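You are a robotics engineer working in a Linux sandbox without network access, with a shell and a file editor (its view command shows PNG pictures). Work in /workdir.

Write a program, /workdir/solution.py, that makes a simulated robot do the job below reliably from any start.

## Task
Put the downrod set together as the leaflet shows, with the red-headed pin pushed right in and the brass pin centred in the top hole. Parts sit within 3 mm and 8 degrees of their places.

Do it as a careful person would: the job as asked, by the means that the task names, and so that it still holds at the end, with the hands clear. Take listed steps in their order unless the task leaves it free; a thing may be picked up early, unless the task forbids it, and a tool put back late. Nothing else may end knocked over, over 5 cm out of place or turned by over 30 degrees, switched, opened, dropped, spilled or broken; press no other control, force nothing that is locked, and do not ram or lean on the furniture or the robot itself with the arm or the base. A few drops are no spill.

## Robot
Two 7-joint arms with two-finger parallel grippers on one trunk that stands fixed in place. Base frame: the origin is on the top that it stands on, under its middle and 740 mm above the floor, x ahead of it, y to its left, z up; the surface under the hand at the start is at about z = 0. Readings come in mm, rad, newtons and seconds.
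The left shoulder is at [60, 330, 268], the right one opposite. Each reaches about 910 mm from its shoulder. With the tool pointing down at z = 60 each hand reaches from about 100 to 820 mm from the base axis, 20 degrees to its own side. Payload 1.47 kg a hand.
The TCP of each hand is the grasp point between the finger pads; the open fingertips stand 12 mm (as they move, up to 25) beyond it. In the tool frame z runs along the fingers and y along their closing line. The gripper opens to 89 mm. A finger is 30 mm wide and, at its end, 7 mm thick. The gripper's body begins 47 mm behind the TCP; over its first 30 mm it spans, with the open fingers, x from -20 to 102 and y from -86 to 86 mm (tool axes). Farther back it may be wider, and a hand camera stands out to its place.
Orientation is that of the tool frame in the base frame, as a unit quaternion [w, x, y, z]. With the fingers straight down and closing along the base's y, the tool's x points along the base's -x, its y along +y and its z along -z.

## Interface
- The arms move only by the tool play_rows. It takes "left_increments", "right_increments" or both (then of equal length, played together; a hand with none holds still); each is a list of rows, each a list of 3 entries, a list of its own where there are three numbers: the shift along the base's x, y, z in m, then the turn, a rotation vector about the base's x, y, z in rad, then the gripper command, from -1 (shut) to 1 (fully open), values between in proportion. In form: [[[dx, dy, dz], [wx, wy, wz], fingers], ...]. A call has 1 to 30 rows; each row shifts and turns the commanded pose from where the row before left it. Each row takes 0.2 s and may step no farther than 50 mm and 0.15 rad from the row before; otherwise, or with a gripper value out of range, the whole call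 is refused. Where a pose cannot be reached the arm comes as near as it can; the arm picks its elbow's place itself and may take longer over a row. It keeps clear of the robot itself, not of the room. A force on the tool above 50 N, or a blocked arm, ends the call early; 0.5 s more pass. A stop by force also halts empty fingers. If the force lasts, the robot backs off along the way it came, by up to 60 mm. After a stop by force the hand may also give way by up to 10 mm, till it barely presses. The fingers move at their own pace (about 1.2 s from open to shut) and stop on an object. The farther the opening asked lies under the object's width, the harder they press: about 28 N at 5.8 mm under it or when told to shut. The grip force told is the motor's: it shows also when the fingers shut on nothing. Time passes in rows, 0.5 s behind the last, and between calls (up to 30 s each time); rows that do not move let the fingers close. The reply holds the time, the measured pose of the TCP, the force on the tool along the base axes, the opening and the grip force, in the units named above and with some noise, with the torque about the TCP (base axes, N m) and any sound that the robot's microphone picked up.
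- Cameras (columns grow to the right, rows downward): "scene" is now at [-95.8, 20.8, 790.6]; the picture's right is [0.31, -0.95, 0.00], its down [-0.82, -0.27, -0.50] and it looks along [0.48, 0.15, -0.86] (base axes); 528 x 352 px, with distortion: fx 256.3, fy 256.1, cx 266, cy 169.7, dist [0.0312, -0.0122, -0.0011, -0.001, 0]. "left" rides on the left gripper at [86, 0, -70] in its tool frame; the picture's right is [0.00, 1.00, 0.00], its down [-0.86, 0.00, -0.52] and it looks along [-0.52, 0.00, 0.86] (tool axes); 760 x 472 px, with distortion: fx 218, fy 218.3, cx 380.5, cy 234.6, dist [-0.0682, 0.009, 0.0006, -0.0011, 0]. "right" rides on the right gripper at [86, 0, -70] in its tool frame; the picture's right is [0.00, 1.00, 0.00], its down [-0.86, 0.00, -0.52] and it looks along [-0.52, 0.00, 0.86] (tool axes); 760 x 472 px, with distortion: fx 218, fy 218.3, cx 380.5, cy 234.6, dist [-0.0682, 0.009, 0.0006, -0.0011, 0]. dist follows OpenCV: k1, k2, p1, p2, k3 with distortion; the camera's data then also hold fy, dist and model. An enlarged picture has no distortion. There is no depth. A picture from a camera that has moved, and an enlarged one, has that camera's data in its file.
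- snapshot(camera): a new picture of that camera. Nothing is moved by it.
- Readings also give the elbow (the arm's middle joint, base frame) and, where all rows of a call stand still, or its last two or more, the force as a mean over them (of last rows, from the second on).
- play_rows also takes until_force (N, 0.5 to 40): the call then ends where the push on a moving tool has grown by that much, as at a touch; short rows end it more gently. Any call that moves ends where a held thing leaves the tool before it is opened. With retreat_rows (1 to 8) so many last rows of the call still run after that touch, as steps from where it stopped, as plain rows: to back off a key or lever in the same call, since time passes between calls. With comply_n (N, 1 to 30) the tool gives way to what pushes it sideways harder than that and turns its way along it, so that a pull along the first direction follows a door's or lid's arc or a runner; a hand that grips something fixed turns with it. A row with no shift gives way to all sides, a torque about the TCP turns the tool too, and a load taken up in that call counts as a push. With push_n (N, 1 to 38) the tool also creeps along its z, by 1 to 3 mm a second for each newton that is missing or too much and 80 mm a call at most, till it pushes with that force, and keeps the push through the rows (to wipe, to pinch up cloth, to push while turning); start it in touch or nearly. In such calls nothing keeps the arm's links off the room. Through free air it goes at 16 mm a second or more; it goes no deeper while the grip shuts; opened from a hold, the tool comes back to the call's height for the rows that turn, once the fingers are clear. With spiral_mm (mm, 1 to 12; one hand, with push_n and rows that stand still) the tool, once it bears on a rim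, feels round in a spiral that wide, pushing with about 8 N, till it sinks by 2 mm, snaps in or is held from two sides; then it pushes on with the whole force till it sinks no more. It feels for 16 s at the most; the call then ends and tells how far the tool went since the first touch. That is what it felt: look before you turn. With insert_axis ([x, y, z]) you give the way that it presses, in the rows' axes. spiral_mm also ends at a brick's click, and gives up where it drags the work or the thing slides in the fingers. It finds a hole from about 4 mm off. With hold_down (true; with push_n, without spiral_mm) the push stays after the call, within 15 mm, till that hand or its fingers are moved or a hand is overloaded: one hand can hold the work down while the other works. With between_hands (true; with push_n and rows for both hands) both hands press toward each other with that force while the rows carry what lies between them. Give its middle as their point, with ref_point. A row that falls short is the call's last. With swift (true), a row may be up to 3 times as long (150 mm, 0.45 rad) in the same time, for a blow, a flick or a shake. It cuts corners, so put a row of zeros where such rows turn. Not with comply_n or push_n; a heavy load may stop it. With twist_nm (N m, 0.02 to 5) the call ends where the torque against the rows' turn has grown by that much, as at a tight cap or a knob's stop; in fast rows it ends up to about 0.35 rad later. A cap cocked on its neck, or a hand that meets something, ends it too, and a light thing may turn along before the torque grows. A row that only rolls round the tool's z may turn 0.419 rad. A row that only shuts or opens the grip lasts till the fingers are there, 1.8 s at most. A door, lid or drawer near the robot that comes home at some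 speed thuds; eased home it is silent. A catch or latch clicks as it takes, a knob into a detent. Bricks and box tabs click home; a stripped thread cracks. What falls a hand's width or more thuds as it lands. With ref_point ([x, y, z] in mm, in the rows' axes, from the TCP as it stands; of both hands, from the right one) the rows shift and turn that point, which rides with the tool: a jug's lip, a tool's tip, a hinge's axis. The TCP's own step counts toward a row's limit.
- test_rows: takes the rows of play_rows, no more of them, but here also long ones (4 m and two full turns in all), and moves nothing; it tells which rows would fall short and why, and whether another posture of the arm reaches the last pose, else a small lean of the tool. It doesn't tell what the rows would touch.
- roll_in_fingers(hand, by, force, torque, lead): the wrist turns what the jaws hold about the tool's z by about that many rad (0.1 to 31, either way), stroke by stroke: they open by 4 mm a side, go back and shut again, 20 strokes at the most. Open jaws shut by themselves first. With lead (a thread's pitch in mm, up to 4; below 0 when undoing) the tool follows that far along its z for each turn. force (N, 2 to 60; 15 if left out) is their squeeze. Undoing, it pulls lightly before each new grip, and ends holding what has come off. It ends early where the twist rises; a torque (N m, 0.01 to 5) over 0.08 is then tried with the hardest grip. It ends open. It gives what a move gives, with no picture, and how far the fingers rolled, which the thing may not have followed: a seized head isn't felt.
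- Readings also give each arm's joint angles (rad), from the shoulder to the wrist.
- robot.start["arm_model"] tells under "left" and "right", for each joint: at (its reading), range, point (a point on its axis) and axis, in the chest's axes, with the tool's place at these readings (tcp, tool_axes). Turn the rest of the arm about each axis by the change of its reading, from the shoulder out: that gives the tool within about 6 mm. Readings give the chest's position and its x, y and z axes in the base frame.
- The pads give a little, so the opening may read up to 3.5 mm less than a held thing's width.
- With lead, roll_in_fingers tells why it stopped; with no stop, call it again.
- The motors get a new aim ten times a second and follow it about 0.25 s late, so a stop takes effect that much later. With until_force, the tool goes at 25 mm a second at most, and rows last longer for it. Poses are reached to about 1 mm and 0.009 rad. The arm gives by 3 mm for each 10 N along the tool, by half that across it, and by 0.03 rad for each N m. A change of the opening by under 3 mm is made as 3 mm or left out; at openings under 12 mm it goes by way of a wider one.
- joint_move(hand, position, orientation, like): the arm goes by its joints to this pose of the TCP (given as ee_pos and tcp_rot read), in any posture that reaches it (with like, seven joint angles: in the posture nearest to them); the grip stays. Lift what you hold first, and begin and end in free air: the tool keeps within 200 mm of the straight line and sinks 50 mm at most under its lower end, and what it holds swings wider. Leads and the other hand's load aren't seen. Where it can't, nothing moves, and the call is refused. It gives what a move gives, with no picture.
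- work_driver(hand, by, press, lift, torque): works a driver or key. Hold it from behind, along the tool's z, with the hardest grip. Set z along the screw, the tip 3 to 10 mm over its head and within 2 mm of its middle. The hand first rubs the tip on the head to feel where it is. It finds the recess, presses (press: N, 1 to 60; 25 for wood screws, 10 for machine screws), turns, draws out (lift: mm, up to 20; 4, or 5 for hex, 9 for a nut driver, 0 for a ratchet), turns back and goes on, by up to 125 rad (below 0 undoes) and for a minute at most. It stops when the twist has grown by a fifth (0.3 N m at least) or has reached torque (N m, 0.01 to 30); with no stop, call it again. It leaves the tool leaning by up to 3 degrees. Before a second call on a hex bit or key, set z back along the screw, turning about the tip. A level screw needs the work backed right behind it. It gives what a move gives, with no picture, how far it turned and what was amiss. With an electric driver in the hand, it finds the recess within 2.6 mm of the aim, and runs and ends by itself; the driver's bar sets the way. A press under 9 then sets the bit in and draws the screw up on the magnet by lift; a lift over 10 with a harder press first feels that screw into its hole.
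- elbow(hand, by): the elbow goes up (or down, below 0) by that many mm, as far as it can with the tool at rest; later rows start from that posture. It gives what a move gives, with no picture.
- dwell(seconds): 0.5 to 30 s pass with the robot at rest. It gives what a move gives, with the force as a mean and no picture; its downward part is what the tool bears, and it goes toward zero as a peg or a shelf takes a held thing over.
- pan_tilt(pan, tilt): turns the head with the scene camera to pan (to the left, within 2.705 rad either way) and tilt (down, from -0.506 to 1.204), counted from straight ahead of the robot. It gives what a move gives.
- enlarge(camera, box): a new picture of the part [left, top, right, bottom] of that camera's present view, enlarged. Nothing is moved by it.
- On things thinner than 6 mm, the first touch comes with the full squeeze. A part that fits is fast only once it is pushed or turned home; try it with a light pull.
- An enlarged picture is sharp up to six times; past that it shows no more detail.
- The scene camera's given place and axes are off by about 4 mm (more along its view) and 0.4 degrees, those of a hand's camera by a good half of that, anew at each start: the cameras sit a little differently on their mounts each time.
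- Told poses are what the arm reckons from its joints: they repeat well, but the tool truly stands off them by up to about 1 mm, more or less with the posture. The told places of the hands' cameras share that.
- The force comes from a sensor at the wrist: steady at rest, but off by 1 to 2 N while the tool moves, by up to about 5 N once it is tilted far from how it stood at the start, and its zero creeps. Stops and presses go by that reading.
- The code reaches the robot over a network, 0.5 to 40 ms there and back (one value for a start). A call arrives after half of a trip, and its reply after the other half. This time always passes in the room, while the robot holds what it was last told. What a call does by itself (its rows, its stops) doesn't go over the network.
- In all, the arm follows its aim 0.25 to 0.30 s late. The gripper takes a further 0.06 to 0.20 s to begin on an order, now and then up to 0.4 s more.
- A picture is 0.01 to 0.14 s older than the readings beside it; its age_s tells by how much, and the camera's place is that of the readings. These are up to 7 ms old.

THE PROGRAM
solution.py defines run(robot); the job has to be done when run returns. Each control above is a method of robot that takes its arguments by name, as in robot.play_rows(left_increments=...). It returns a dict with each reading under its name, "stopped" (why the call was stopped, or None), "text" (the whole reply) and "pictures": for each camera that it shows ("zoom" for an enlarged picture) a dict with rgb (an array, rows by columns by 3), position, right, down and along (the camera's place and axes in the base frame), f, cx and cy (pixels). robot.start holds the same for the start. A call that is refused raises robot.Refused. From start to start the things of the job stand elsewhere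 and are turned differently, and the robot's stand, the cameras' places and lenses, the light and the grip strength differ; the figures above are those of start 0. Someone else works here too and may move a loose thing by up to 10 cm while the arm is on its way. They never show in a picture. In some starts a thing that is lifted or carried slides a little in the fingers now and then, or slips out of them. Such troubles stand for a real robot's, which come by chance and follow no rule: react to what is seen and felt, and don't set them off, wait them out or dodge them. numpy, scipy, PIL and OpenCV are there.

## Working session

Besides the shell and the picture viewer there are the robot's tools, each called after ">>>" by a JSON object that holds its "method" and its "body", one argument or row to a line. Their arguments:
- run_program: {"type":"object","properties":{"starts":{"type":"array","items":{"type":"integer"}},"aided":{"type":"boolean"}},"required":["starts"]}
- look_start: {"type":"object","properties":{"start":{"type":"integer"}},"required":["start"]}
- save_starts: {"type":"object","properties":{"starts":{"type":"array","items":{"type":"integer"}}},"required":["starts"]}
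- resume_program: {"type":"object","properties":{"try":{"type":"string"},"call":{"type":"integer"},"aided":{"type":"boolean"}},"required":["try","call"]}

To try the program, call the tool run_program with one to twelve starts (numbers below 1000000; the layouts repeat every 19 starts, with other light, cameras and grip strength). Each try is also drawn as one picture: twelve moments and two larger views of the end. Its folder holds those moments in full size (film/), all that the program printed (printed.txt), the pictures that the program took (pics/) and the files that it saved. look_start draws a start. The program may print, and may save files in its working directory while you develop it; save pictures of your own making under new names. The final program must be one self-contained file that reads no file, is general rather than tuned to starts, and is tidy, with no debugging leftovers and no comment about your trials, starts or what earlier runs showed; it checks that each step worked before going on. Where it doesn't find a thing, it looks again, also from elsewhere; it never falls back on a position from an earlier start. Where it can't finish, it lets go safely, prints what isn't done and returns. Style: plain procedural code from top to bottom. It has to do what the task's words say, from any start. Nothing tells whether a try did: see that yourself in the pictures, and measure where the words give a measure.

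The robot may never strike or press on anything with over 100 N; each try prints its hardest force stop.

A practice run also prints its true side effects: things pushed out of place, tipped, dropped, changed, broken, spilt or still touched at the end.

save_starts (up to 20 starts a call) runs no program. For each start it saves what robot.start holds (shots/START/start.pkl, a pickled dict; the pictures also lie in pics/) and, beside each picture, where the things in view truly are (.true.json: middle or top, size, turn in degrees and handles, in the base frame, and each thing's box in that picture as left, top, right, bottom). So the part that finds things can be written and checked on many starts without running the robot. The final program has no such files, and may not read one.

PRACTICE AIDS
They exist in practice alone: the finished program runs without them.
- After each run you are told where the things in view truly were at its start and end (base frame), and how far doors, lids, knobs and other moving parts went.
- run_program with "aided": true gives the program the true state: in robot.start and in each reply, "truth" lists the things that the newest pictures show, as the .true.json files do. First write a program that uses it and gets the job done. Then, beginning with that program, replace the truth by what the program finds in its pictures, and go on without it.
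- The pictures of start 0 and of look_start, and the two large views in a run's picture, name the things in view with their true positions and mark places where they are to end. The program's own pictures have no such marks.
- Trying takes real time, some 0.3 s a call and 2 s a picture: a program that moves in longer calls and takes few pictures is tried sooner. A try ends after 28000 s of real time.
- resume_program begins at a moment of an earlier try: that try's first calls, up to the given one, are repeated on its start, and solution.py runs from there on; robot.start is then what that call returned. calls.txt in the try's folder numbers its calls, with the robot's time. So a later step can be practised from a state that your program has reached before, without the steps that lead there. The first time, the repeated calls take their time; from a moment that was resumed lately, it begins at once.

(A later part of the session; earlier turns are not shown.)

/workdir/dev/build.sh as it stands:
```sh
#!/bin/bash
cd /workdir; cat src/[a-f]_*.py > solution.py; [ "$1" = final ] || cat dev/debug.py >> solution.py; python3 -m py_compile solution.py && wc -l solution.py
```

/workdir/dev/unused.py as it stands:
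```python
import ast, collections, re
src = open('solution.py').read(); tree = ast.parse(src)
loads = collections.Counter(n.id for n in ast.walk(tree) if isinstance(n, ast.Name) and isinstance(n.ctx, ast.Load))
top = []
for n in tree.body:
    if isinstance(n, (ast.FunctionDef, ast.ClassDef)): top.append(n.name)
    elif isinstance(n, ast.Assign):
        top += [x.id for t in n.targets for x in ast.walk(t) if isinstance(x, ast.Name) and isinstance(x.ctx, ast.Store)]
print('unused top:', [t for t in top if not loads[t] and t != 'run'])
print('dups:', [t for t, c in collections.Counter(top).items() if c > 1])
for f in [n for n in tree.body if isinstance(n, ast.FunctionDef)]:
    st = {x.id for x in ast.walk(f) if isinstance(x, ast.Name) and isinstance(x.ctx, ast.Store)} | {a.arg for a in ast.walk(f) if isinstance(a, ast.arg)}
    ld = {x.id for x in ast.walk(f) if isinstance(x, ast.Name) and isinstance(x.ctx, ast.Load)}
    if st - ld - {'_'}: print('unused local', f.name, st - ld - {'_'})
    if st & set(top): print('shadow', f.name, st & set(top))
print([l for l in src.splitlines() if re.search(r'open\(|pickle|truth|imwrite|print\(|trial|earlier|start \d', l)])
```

>>> {"method": "run_program", "body": {
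  "starts": [0,1,2,3]
}}

```text
start 0: the program ran to its end; ended at 351 s after 236 calls; force stops 0; side effects: none; picture: runs/048_start0/film.png
truly, at the start (base frame, mm): motor coupling middle [408.0, 221.0, 18.0], turned -171.0 degrees; short downrod middle [370.0, 405.0, 73.0], turned -60.0 degrees; red-headed pin middle [428.0, 70.0, 5.0], turned -121.0 degrees; coupling cover middle [204.0, 430.0, 23.0], turned 135.0 degrees; trim ring middle [300.0, 315.0, 6.0], turned 62.0 degrees; ceiling cup middle [410.0, -83.0, 23.0], turned -43.0 degrees; hanger ball middle [190.0, 142.0, 15.0], turned -90.0 degrees; brass pin middle [302.0, 55.0, 6.0], turned -131.0 degrees; downrod leaflet middle [613.0, 196.0, 133.0], turned -93.0 degrees
truly, at the end (base frame, mm): motor coupling middle [220.0, -152.0, 18.0], turned 105.0 degrees; short downrod middle [370.0, 405.0, 73.0], turned -60.0 degrees; red-headed pin middle [428.0, 70.0, 5.0], turned -121.0 degrees; coupling cover middle [204.0, 430.0, 23.0], turned 135.0 degrees; trim ring middle [300.0, 315.0, 6.0], turned 62.0 degrees; ceiling cup middle [360.0, -100.0, 23.0], turned 159.0 degrees; hanger ball middle [190.0, 142.0, 15.0], turned -90.0 degrees; brass pin middle [302.0, 55.0, 6.0], turned -131.0 degrees
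start setback: the coupling slipped out of the fingers
start setback: the coupling slipped out of the fingers
start setback: the coupling was not where it was expected
['# [37] 0.68 mid [348.35  46.94  30.11] axis [0.38 0.18 0.91]', '# [37, 38] 0.70 mid [347.98  47.27  31.12] axis [0.39 0.18 0.9 ]'] takes 1 True 33s
['# [46] 0.69 mid [352.97  44.29  29.41] axis [0.36 0.   0.93]', '# [46, 47] 0.69 mid [352.53  44.55  30.46] axis [0.37 0.   0.93]'] takes 1 True 34s

start 1: the program ran to its end; ended at 276 s after 177 calls; force stops 0; side effects: none; picture: runs/048_start1/film.png
truly, at the start (base frame, mm): motor coupling middle [355.0, 108.0, 18.0], turned -136.0 degrees; short downrod middle [320.0, 505.0, 73.0], turned -60.0 degrees; red-headed pin middle [175.0, 247.0, 5.0], turned -153.0 degrees; coupling cover middle [381.0, 234.0, 23.0], turned 45.0 degrees; trim ring middle [244.0, 554.0, 6.0], turned 120.0 degrees; ceiling cup middle [204.0, 15.0, 23.0], turned 81.0 degrees; hanger ball middle [280.0, 339.0, 15.0], turned -45.0 degrees; brass pin middle [301.0, 245.0, 3.0], turned 98.0 degrees; downrod leaflet middle [570.0, 238.0, 133.0], turned -91.0 degrees
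truly, at the end (base frame, mm): motor coupling middle [230.0, -160.0, 18.0], turned -75.0 degrees; short downrod middle [320.0, 505.0, 73.0], turned -60.0 degrees; red-headed pin middle [175.0, 247.0, 5.0], turned -153.0 degrees; coupling cover middle [381.0, 234.0, 23.0], turned 45.0 degrees; trim ring middle [244.0, 554.0, 6.0], turned 120.0 degrees; ceiling cup middle [321.0, 10.0, 23.0], turned -111.0 degrees; hanger ball middle [280.0, 339.0, 15.0], turned -45.0 degrees; brass pin middle [301.0, 245.0, 3.0], turned 98.0 degrees; downrod leaflet middle [570.0, 238.0, 133.0], turned -91.0 degrees
start setback: the coupling slipped out of the fingers
['# [24] 0.66 mid [297.5  138.35  29.92] axis [0.41 0.   0.91]', '# [24, 25] 0.68 mid [296.95 138.62  31.43] axis [0.41 0.   0.91]'] takes 1 True 35s
['# [33] 0.60 mid [300.7  147.23  29.81] axis [0.36 0.03 0.93]', '# [33, 34] 0.63 mid [300.98 146.68  32.16] axis [0.37 0.08 0.93]'] takes 1 True 44s

start 2: the program ran to its end; ended at 247 s after 159 calls; force stops 0; side effects: none; picture: runs/048_start2/film.png
truly, at the start (base frame, mm): motor coupling middle [119.0, 84.0, 18.0], turned 83.0 degrees; short downrod middle [370.0, 455.0, 73.0], turned -60.0 degrees; red-headed pin middle [322.0, 177.0, 5.0], turned 22.0 degrees; coupling cover middle [418.0, 196.0, 23.0], turned -84.0 degrees; trim ring middle [359.0, 362.0, 6.0], turned -142.0 degrees; ceiling cup middle [356.0, -32.0, 23.0], turned 43.0 degrees; hanger ball middle [246.0, 332.0, 15.0], turned -148.0 degrees; brass pin middle [263.0, 257.0, 3.0], turned 166.0 degrees; downrod leaflet middle [616.0, 171.0, 133.0], turned -88.0 degrees
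truly, at the end (base frame, mm): motor coupling middle [220.0, -149.0, 18.0], turned 105.0 degrees; short downrod middle [370.0, 455.0, 73.0], turned -60.0 degrees; red-headed pin middle [323.0, 175.0, 5.0], turned 19.0 degrees; coupling cover middle [418.0, 196.0, 23.0], turned -84.0 degrees; trim ring middle [359.0, 362.0, 6.0], turned -142.0 degrees; ceiling cup middle [380.0, -60.0, 23.0], turned -76.0 degrees; hanger ball middle [246.0, 332.0, 15.0], turned -148.0 degrees; brass pin middle [263.0, 257.0, 3.0], turned 166.0 degrees
['# [20] 0.68 mid [347.87  96.61  30.08] axis [0.42 0.04 0.91]', '# [20, 21] 0.59 mid [348.09  95.26  32.66] axis [0.42 0.03 0.91]'] takes 1 True 44s
['# [29] 0.68 mid [353.9   97.3   29.32] axis [ 0.35 -0.04  0.94]', '# [29, 30] 0.70 mid [353.8   96.22  30.55] axis [ 0.36 -0.03  0.93]'] takes 1 True 30s

start 3: the program ran to its end; ended at 273 s after 174 calls; force stops 0; side effects: none; picture: runs/048_start3/film.png
truly, at the start (base frame, mm): motor coupling middle [227.0, 196.0, 18.0], turned 53.0 degrees; short downrod middle [370.0, 455.0, 73.0], turned -60.0 degrees; red-headed pin middle [106.0, 114.0, 5.0], turned -87.0 degrees; coupling cover middle [291.0, 329.0, 23.0], turned -115.0 degrees; trim ring middle [503.0, 412.0, 6.0], turned 3.0 degrees; ceiling cup middle [409.0, -92.0, 23.0], turned -4.0 degrees; hanger ball middle [418.0, 214.0, 15.0], turned -95.0 degrees; brass pin middle [440.0, 23.0, 3.0], turned 57.0 degrees; downrod leaflet middle [622.0, 146.0, 133.0], turned -91.0 degrees
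truly, at the end (base frame, mm): motor coupling middle [220.0, -71.0, 18.0], turned -75.0 degrees; short downrod middle [370.0, 455.0, 73.0], turned -60.0 degrees; red-headed pin middle [106.0, 114.0, 5.0], turned -87.0 degrees; coupling cover middle [291.0, 329.0, 23.0], turned -115.0 degrees; trim ring middle [503.0, 412.0, 6.0], turned 3.0 degrees; ceiling cup middle [380.0, -80.0, 23.0], turned -167.0 degrees; hanger ball middle [418.0, 214.0, 15.0], turned -95.0 degrees; brass pin middle [440.0, 23.0, 3.0], turned 57.0 degrees
start setback: the coupling slipped out of the fingers
['# [28] 0.71 mid [349.65  92.72  29.8 ] axis [0.39 0.03 0.92]', '# [28, 29] 0.71 mid [349.49  92.95  30.43] axis [0.4  0.03 0.92]'] takes 1 True 33s
['# [37] 0.71 mid [354.15  94.12  29.22] axis [0.35 0.02 0.94]', '# [37, 38] 0.72 mid [353.79  94.39  30.14] axis [0.35 0.02 0.94]'] takes 1 True 34s
```

```bash
cd /workdir && dev/build.sh final && python3 dev/unused.py; awk 'length>120' solution.py | wc -l; diff dev/final_040.py solution.py; grep -n "open(\|pickle\|truth\|_say" solution.py; cp solution.py dev/final_049.py; rm -rf src_bak_049; cp -r src src_bak_049
```

```text
2107 solution.py
unused top: []
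dups: []
['            print(setback)', '        print(f"Nothing is done: {setback}")', '            print(f"{TITLES[to_do[0]]}: {setback}")', '    print("Not done: " + ", ".join(TITLES[name] for name in to_do) if to_do else "The downrod set is together.")']
0
1312a1313,1322
> def tipped_cup_grasps(name, origin, axes):
>     """A cup that leans on something is still taken by its wall. One that seems upturned first gets a close look."""
>     if axes[2, 2] < 0:
>         if name in measured:
>             raise Setback(f"the {TITLES[name]} lies mouth down, where it is too wide for the fingers")
>         origin, axes = flat(middle_of(name, (origin, axes))), LEVEL
>     for grasp in standing_grasps(name, np.zeros(3), LEVEL):
>         yield dict(grasp, pose=compose((origin, align(UP, axes[:, 2])), grasp["pose"]))
> 
> 
1315,1316d1324
<     if name not in WAISTS:
<         raise Setback(f"the {TITLES[name]} lies so that the fingers cannot take it")
1332c1340,1341
<     kind = pin_grasps if name in PINS else standing_grasps if upright(parts[name]) else fallen_grasps
---
>     fallen = tipped_cup_grasps if name == "cup" else fallen_grasps
>     kind = pin_grasps if name in PINS else standing_grasps if upright(parts[name]) else fallen
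```

>>> {"method": "run_program", "body": {
  "starts": [312,313,314,315,316,317,318,319,320,321,322,323]
}}

```text
start 312: the program ran to its end; ended at 511 s after 354 calls; force stops 0; side effects: none; picture: runs/049_start312/film.png
truly, at the start (base frame, mm): motor coupling middle [310.0, 264.0, 18.0], turned -53.0 degrees; short downrod middle [320.0, 505.0, 73.0], turned -60.0 degrees; red-headed pin middle [207.0, -13.0, 5.0], turned 39.0 degrees; coupling cover middle [125.0, 441.0, 23.0], turned 2.0 degrees; trim ring middle [149.0, 225.0, 6.0], turned -144.0 degrees; ceiling cup middle [366.0, 85.0, 23.0], turned -73.0 degrees; hanger ball middle [426.0, 275.0, 15.0], turned 72.0 degrees; brass pin middle [100.0, 150.0, 3.0], turned 90.0 degrees; downrod leaflet middle [592.0, 300.0, 133.0], turned -93.0 degrees
truly, at the end (base frame, mm): motor coupling middle [251.0, -133.0, 18.0], turned -75.0 degrees; short downrod middle [250.0, -133.0, 78.0], turned 106.0 degrees; red-headed pin middle [249.0, -128.0, 22.0], turned 106.0 degrees; coupling cover middle [251.0, -133.0, 29.0], turned -164.0 degrees; trim ring middle [250.0, -133.0, 58.0], turned 159.0 degrees; ceiling cup middle [251.0, -133.0, 86.0], turned -87.0 degrees; hanger ball middle [250.0, -133.0, 81.0], turned 43.0 degrees; brass pin middle [250.0, -132.0, 133.0], turned 106.0 degrees; downrod leaflet middle [592.0, 300.0, 133.0], turned -93.0 degrees
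The downrod set is together.

start 313: the program ran to its end; ended at 524 s after 360 calls; force stops 0; side effects: none; picture: runs/049_start313/film.png
truly, at the start (base frame, mm): motor coupling middle [112.0, -138.0, 18.0], turned 145.0 degrees; short downrod middle [370.0, 255.0, 73.0], turned -60.0 degrees; red-headed pin middle [262.0, -124.0, 16.0], turned -90.0 degrees; coupling cover middle [494.0, 356.0, 23.0], turned 30.0 degrees; trim ring middle [218.0, 241.0, 6.0], turned 129.0 degrees; ceiling cup middle [184.0, 63.0, 23.0], turned 36.0 degrees; hanger ball middle [447.0, 3.0, 15.0], turned -70.0 degrees; brass pin middle [305.0, 57.0, 3.0], turned -42.0 degrees; downrod leaflet middle [617.0, 3.0, 133.0], turned -90.0 degrees
truly, at the end (base frame, mm): motor coupling middle [408.0, 123.0, 18.0], turned -180.0 degrees; short downrod middle [408.0, 123.0, 78.0], turned 0.0 degrees; red-headed pin middle [403.0, 122.0, 22.0], turned -180.0 degrees; coupling cover middle [408.0, 123.0, 29.0], turned 0.0 degrees; trim ring middle [408.0, 123.0, 58.0], turned 130.0 degrees; ceiling cup middle [408.0, 123.0, 86.0], turned 68.0 degrees; hanger ball middle [408.0, 123.0, 81.0], turned -55.0 degrees; brass pin middle [408.0, 123.0, 133.0], turned 0.0 degrees
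The downrod set is together.

start 314: the program ran to its end; ended at 505 s after 349 calls; force stops 0; side effects: none; picture: runs/049_start314/film.png
truly, at the start (base frame, mm): motor coupling middle [272.0, 62.0, 18.0], turned -144.0 degrees; short downrod middle [370.0, 255.0, 73.0], turned -60.0 degrees; red-headed pin middle [355.0, 8.0, 5.0], turned 95.0 degrees; coupling cover middle [401.0, -132.0, 23.0], turned 48.0 degrees; trim ring middle [118.0, 198.0, 6.0], turned 38.0 degrees; ceiling cup middle [213.0, -337.0, 23.0], turned -82.0 degrees; hanger ball middle [384.0, -278.0, 15.0], turned 34.0 degrees; brass pin middle [261.0, -54.0, 3.0], turned -43.0 degrees; downrod leaflet middle [581.0, -36.0, 133.0], turned -86.0 degrees
truly, at the end (base frame, mm): motor coupling middle [261.0, 108.0, 18.0], turned -105.0 degrees; short downrod middle [262.0, 108.0, 78.0], turned -105.0 degrees; red-headed pin middle [263.0, 113.0, 22.0], turned 76.0 degrees; coupling cover middle [261.0, 108.0, 29.0], turned 73.0 degrees; trim ring middle [262.0, 109.0, 58.0], turned 51.0 degrees; ceiling cup middle [261.0, 109.0, 86.0], turned 97.0 degrees; hanger ball middle [262.0, 109.0, 81.0], turned 77.0 degrees; brass pin middle [262.0, 107.0, 133.0], turned 75.0 degrees
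The downrod set is together.

start 315: the program ran to its end; ended at 560 s after 387 calls; force stops 0; side effects: none; picture: runs/049_start315/film.png
truly, at the start (base frame, mm): motor coupling middle [137.0, -241.0, 18.0], turned 30.0 degrees; short downrod middle [152.0, 88.0, 73.0], turned -15.0 degrees; red-headed pin middle [211.0, -294.0, 5.0], turned -128.0 degrees; coupling cover middle [195.0, -91.0, 23.0], turned -93.0 degrees; trim ring middle [288.0, 4.0, 6.0], turned -46.0 degrees; ceiling cup middle [517.0, -367.0, 23.0], turned 84.0 degrees; hanger ball middle [466.0, -169.0, 15.0], turned -73.0 degrees; brass pin middle [395.0, -121.0, 3.0], turned 17.0 degrees; downrod leaflet middle [526.0, 68.0, 133.0], turned -44.0 degrees
truly, at the end (base frame, mm): motor coupling middle [350.0, -29.0, 18.0], turned 28.0 degrees; short downrod middle [350.0, -29.0, 78.0], turned 28.0 degrees; red-headed pin middle [346.0, -32.0, 22.0], turned -152.0 degrees; coupling cover middle [350.0, -30.0, 29.0], turned -96.0 degrees; trim ring middle [350.0, -30.0, 58.0], turned -134.0 degrees; ceiling cup middle [350.0, -30.0, 86.0], turned 129.0 degrees; hanger ball middle [351.0, -29.0, 81.0], turned -24.0 degrees; brass pin middle [395.0, -121.0, 3.0], turned 17.0 degrees; downrod leaflet middle [526.0, 68.0, 133.0], turned -44.0 degrees
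cover: the cover slipped out of the fingers
brass pin: no hand can reach the brass pin
brass pin: no hand can reach the brass pin
brass pin: no hand can reach the brass pin
brass pin: no hand can reach the brass pin
brass pin: no hand can reach the brass pin
brass pin: no hand can reach the brass pin
brass pin: no hand can reach the brass pin
brass pin: no hand can reach the brass pin
brass pin: no hand can reach the brass pin
Not done: brass pin

start 316: the program ran to its end; ended at 524 s after 364 calls; force stops 0; side effects: none; picture: runs/049_start316/film.png
truly, at the start (base frame, mm): motor coupling middle [412.0, 195.0, 18.0], turned -180.0 degrees; short downrod middle [370.0, 455.0, 73.0], turned -60.0 degrees; red-headed pin middle [80.0, 72.0, 5.0], turned 62.0 degrees; coupling cover middle [169.0, 128.0, 23.0], turned 176.0 degrees; trim ring middle [247.0, 284.0, 6.0], turned 112.0 degrees; ceiling cup middle [288.0, -125.0, 23.0], turned -161.0 degrees; hanger ball middle [347.0, 285.0, 15.0], turned -172.0 degrees; brass pin middle [367.0, 124.0, 3.0], turned -122.0 degrees; downrod leaflet middle [602.0, 229.0, 133.0], turned -94.0 degrees
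truly, at the end (base frame, mm): motor coupling middle [370.0, -6.0, 18.0], turned 105.0 degrees; short downrod middle [370.0, -6.0, 78.0], turned -75.0 degrees; coupling cover middle [370.0, -6.0, 29.0], turned 165.0 degrees; trim ring middle [370.0, -6.0, 58.0], turned 73.0 degrees; ceiling cup middle [370.0, -5.0, 86.0], turned -177.0 degrees; hanger ball middle [370.0, -6.0, 81.0], turned 142.0 degrees; brass pin middle [370.0, -6.0, 133.0], turned -74.0 degrees
The downrod set is together.

start 317: the program ran to its end; ended at 572 s after 384 calls; force stops 0; side effects: none; picture: runs/049_start317/film.png
truly, at the start (base frame, mm): motor coupling middle [353.0, -120.0, 18.0], turned -72.0 degrees; short downrod middle [370.0, 155.0, 73.0], turned -60.0 degrees; red-headed pin middle [188.0, -163.0, 5.0], turned 27.0 degrees; coupling cover middle [283.0, 61.0, 23.0], turned -179.0 degrees; trim ring middle [138.0, 82.0, 6.0], turned 71.0 degrees; ceiling cup middle [222.0, -397.0, 23.0], turned -82.0 degrees; hanger ball middle [233.0, -89.0, 15.0], turned 157.0 degrees; brass pin middle [429.0, -201.0, 3.0], turned 5.0 degrees; downrod leaflet middle [598.0, -75.0, 133.0], turned -84.0 degrees
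truly, at the end (base frame, mm): motor coupling middle [372.0, -74.0, 18.0], turned -91.0 degrees; short downrod middle [371.0, -73.0, 78.0], turned -92.0 degrees; coupling cover middle [372.0, -74.0, 29.0], turned 165.0 degrees; trim ring middle [372.0, -74.0, 58.0], turned 85.0 degrees; ceiling cup middle [371.0, -73.0, 86.0], turned 83.0 degrees; hanger ball middle [372.0, -73.0, 81.0], turned 127.0 degrees; brass pin middle [372.0, -73.0, 133.0], turned 89.0 degrees
The downrod set is together.

start 318: the program ran to its end; ended at 576 s after 388 calls; force stops 0; side effects: none; picture: runs/049_start318/film.png
truly, at the start (base frame, mm): motor coupling middle [362.0, 53.0, 18.0], turned -4.0 degrees; short downrod middle [320.0, 455.0, 73.0], turned -60.0 degrees; red-headed pin middle [212.0, 76.0, 16.0], turned -90.0 degrees; coupling cover middle [207.0, 336.0, 23.0], turned -14.0 degrees; trim ring middle [250.0, 203.0, 6.0], turned -165.0 degrees; ceiling cup middle [118.0, 205.0, 23.0], turned -2.0 degrees; hanger ball middle [105.0, 61.0, 15.0], turned -130.0 degrees; brass pin middle [356.0, 189.0, 3.0], turned 53.0 degrees; downrod leaflet middle [554.0, 242.0, 133.0], turned -82.0 degrees
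truly, at the end (base frame, mm): motor coupling middle [300.0, -73.0, 18.0], turned -60.0 degrees; short downrod middle [300.0, -73.0, 78.0], turned -61.0 degrees; coupling cover middle [300.0, -72.0, 29.0], turned -75.0 degrees; trim ring middle [300.0, -73.0, 58.0], turned 167.0 degrees; ceiling cup middle [301.0, -73.0, 86.0], turned 122.0 degrees; hanger ball middle [300.0, -73.0, 81.0], turned -85.0 degrees; brass pin middle [300.0, -73.0, 133.0], turned 118.0 degrees; downrod leaflet middle [554.0, 242.0, 133.0], turned -82.0 degrees
trim ring: the trim ring slipped out of the fingers
brass pin: the brass pin slipped out of the fingers
The downrod set is together.

start 319: the program ran to its end; ended at 596 s after 395 calls; force stops 0; side effects: none; picture: runs/049_start319/film.png
truly, at the start (base frame, mm): motor coupling middle [367.0, 138.0, 18.0], turned -14.0 degrees; short downrod middle [320.0, 405.0, 73.0], turned -60.0 degrees; red-headed pin middle [203.0, -74.0, 5.0], turned -59.0 degrees; coupling cover middle [190.0, 187.0, 23.0], turned -55.0 degrees; trim ring middle [86.0, 153.0, 6.0], turned -11.0 degrees; ceiling cup middle [93.0, -118.0, 23.0], turned 94.0 degrees; hanger ball middle [383.0, -8.0, 15.0], turned 18.0 degrees; brass pin middle [274.0, 128.0, 3.0], turned -62.0 degrees; downrod leaflet middle [579.0, 168.0, 133.0], turned -92.0 degrees
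truly, at the end (base frame, mm): motor coupling middle [307.0, -139.0, 18.0], turned -59.0 degrees; short downrod middle [307.0, -139.0, 78.0], turned -60.0 degrees; red-headed pin middle [309.0, -143.0, 22.0], turned -60.0 degrees; coupling cover middle [307.0, -138.0, 29.0], turned -74.0 degrees; trim ring middle [306.0, -139.0, 58.0], turned 15.0 degrees; ceiling cup middle [307.0, -139.0, 86.0], turned 107.0 degrees; hanger ball middle [306.0, -139.0, 81.0], turned 3.0 degrees; brass pin middle [307.0, -139.0, 133.0], turned -60.0 degrees
The downrod set is together.

start 320: the program ran to its end; ended at 481 s after 331 calls; force stops 0; side effects: none; picture: runs/049_start320/film.png
truly, at the start (base frame, mm): motor coupling middle [382.0, 180.0, 18.0], turned 32.0 degrees; short downrod middle [320.0, 405.0, 73.0], turned -60.0 degrees; red-headed pin middle [208.0, 95.0, 5.0], turned 8.0 degrees; coupling cover middle [170.0, 389.0, 23.0], turned 109.0 degrees; trim ring middle [76.0, 192.0, 6.0], turned 88.0 degrees; ceiling cup middle [332.0, -98.0, 23.0], turned -153.0 degrees; hanger ball middle [142.0, -26.0, 15.0], turned -99.0 degrees; downrod leaflet middle [585.0, 65.0, 133.0], turned -94.0 degrees
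truly, at the end (base frame, mm): motor coupling middle [351.0, 129.0, 18.0], turned 75.0 degrees; short downrod middle [351.0, 128.0, 78.0], turned -105.0 degrees; red-headed pin middle [353.0, 134.0, 22.0], turned 75.0 degrees; coupling cover middle [351.0, 128.0, 29.0], turned 38.0 degrees; trim ring middle [351.0, 128.0, 58.0], turned 134.0 degrees; ceiling cup middle [351.0, 128.0, 86.0], turned -78.0 degrees; hanger ball middle [351.0, 128.0, 81.0], turned -53.0 degrees; brass pin middle [351.0, 128.0, 133.0], turned -107.0 degrees
The downrod set is together.

start 321: the program ran to its end; ended at 482 s after 336 calls; force stops 0; side effects: none; picture: runs/049_start321/film.png
truly, at the start (base frame, mm): motor coupling middle [191.0, 104.0, 18.0], turned 108.0 degrees; short downrod middle [370.0, 355.0, 73.0], turned -60.0 degrees; red-headed pin middle [172.0, -18.0, 5.0], turned 27.0 degrees; coupling cover middle [217.0, 219.0, 23.0], turned 30.0 degrees; trim ring middle [345.0, 209.0, 6.0], turned -10.0 degrees; ceiling cup middle [219.0, -118.0, 23.0], turned 66.0 degrees; hanger ball middle [424.0, 114.0, 15.0], turned -2.0 degrees; brass pin middle [333.0, 136.0, 3.0], turned -95.0 degrees; downrod leaflet middle [593.0, 36.0, 133.0], turned -98.0 degrees
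truly, at the end (base frame, mm): motor coupling middle [197.0, 86.0, 18.0], turned 28.0 degrees; short downrod middle [197.0, 86.0, 78.0], turned -149.0 degrees; red-headed pin middle [202.0, 89.0, 22.0], turned 29.0 degrees; coupling cover middle [198.0, 86.0, 29.0], turned -31.0 degrees; trim ring middle [197.0, 86.0, 58.0], turned -74.0 degrees; ceiling cup middle [198.0, 86.0, 86.0], turned 20.0 degrees; hanger ball middle [197.0, 86.0, 81.0], turned -75.0 degrees; brass pin middle [197.0, 86.0, 133.0], turned -149.0 degrees
The downrod set is together.

start 322: the program ran to its end; ended at 494 s after 339 calls; force stops 0; side effects: none; picture: runs/049_start322/film.png
truly, at the start (base frame, mm): motor coupling middle [323.0, -20.0, 18.0], turned 124.0 degrees; short downrod middle [370.0, 255.0, 73.0], turned -60.0 degrees; red-headed pin middle [158.0, -212.0, 5.0], turned 130.0 degrees; coupling cover middle [145.0, 72.0, 23.0], turned 5.0 degrees; trim ring middle [416.0, 322.0, 6.0], turned -20.0 degrees; ceiling cup middle [370.0, -281.0, 23.0], turned 81.0 degrees; hanger ball middle [252.0, 73.0, 15.0], turned 74.0 degrees; brass pin middle [332.0, -117.0, 6.0], turned -94.0 degrees; downrod leaflet middle [608.0, 120.0, 133.0], turned -98.0 degrees
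truly, at the end (base frame, mm): motor coupling middle [381.0, 121.0, 18.0], turned -135.0 degrees; short downrod middle [381.0, 121.0, 78.0], turned -137.0 degrees; red-headed pin middle [378.0, 117.0, 22.0], turned -136.0 degrees; coupling cover middle [381.0, 121.0, 29.0], turned 47.0 degrees; trim ring middle [382.0, 121.0, 58.0], turned -75.0 degrees; ceiling cup middle [381.0, 121.0, 86.0], turned -159.0 degrees; hanger ball middle [382.0, 121.0, 81.0], turned 75.0 degrees; brass pin middle [382.0, 122.0, 133.0], turned 43.0 degrees
The downrod set is together.

start 323: the program ran to its end; ended at 507 s after 355 calls; force stops 0; side effects: none; picture: runs/049_start323/film.png
truly, at the start (base frame, mm): motor coupling middle [408.0, 221.0, 18.0], turned -171.0 degrees; short downrod middle [370.0, 405.0, 73.0], turned -60.0 degrees; red-headed pin middle [428.0, 70.0, 5.0], turned -121.0 degrees; coupling cover middle [204.0, 430.0, 23.0], turned 135.0 degrees; trim ring middle [300.0, 315.0, 6.0], turned 62.0 degrees; ceiling cup middle [410.0, -83.0, 23.0], turned -43.0 degrees; hanger ball middle [190.0, 142.0, 15.0], turned -90.0 degrees; brass pin middle [302.0, 54.0, 6.0], turned -131.0 degrees; downrod leaflet middle [613.0, 196.0, 133.0], turned -93.0 degrees
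truly, at the end (base frame, mm): motor coupling middle [241.0, -168.0, 18.0], turned 120.0 degrees; short downrod middle [241.0, -168.0, 78.0], turned -60.0 degrees; red-headed pin middle [238.0, -162.0, 22.0], turned 120.0 degrees; coupling cover middle [241.0, -168.0, 29.0], turned 13.0 degrees; trim ring middle [241.0, -168.0, 58.0], turned 3.0 degrees; ceiling cup middle [240.0, -168.0, 86.0], turned -87.0 degrees; hanger ball middle [241.0, -168.0, 81.0], turned -90.0 degrees; brass pin middle [242.0, -168.0, 133.0], turned -60.0 degrees
The downrod set is together.
```

```bash
cd /workdir; cmp solution.py dev/final_049.py && echo same; sed -n '300,390p' runs/049_start315/calls.txt | awk '{printf "%s:%s:%s ", $1,$2,substr($4,1,4)}'; echo; grep -l "no hand can reach" runs/0[2-4]*/printed.txt
```

```text
same
300:435.6:enla 301:436.8:test 302:439.0:play 303:439.9:elbo 304:439.9:enla 305:440.4:enla 306:441.3:test 307:443.1:play 308:444.0:elbo 309:444.0:enla 310:445.4:test 311:447.2:play 312:448.1:elbo 313:448.1:enla 314:448.6:enla 315:449.5:test 316:451.3:play 317:452.2:elbo 318:452.2:enla 319:453.6:test 320:455.4:play 321:456.3:elbo 322:456.3:enla 323:456.9:enla 324:457.8:test 325:459.6:play 326:460.5:elbo 327:460.5:enla 328:461.9:test 329:463.7:play 330:464.6:elbo 331:464.6:enla 332:465.2:enla 333:466.1:test 334:467.9:play 335:468.8:elbo 336:468.9:enla 337:470.3:test 338:472.1:play 339:473.0:elbo 340:473.0:enla 341:473.6:enla 342:474.5:test 343:476.3:play 344:477.2:elbo 345:477.2:enla 346:478.6:test 347:484.2:play 348:485.3:elbo 349:485.4:test 350:492.0:play 351:494.0:play 352:494.0:enla 353:494.5:enla 354:495.4:test 355:497.2:play 356:497.2:enla 357:499.1:test 358:505.6:play 359:507.6:play 360:507.7:test 361:513.3:play 362:513.3:enla 363:513.8:enla 364:514.7:test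 365:516.5:play 366:516.5:enla 367:517.9:test 368:523.5:play 369:524.4:elbo 370:524.4:test 371:531.0:play 372:533.0:play 373:533.0:enla 374:533.5:enla 375:534.5:test 376:536.2:play 377:536.3:enla 378:538.1:test 379:544.7:play 380:546.7:play 381:546.8:test 382:552.4:play 383:552.4:enla 384:552.9:enla 385:553.8:test 386:559.4:play 387:560.3:elbo 
runs/021_start2/printed.txt
runs/023_start18/printed.txt
runs/023_start9/printed.txt
runs/027_start35/printed.txt
runs/028_start26/printed.txt
runs/028_start35/printed.txt
runs/049_start315/printed.txt
```

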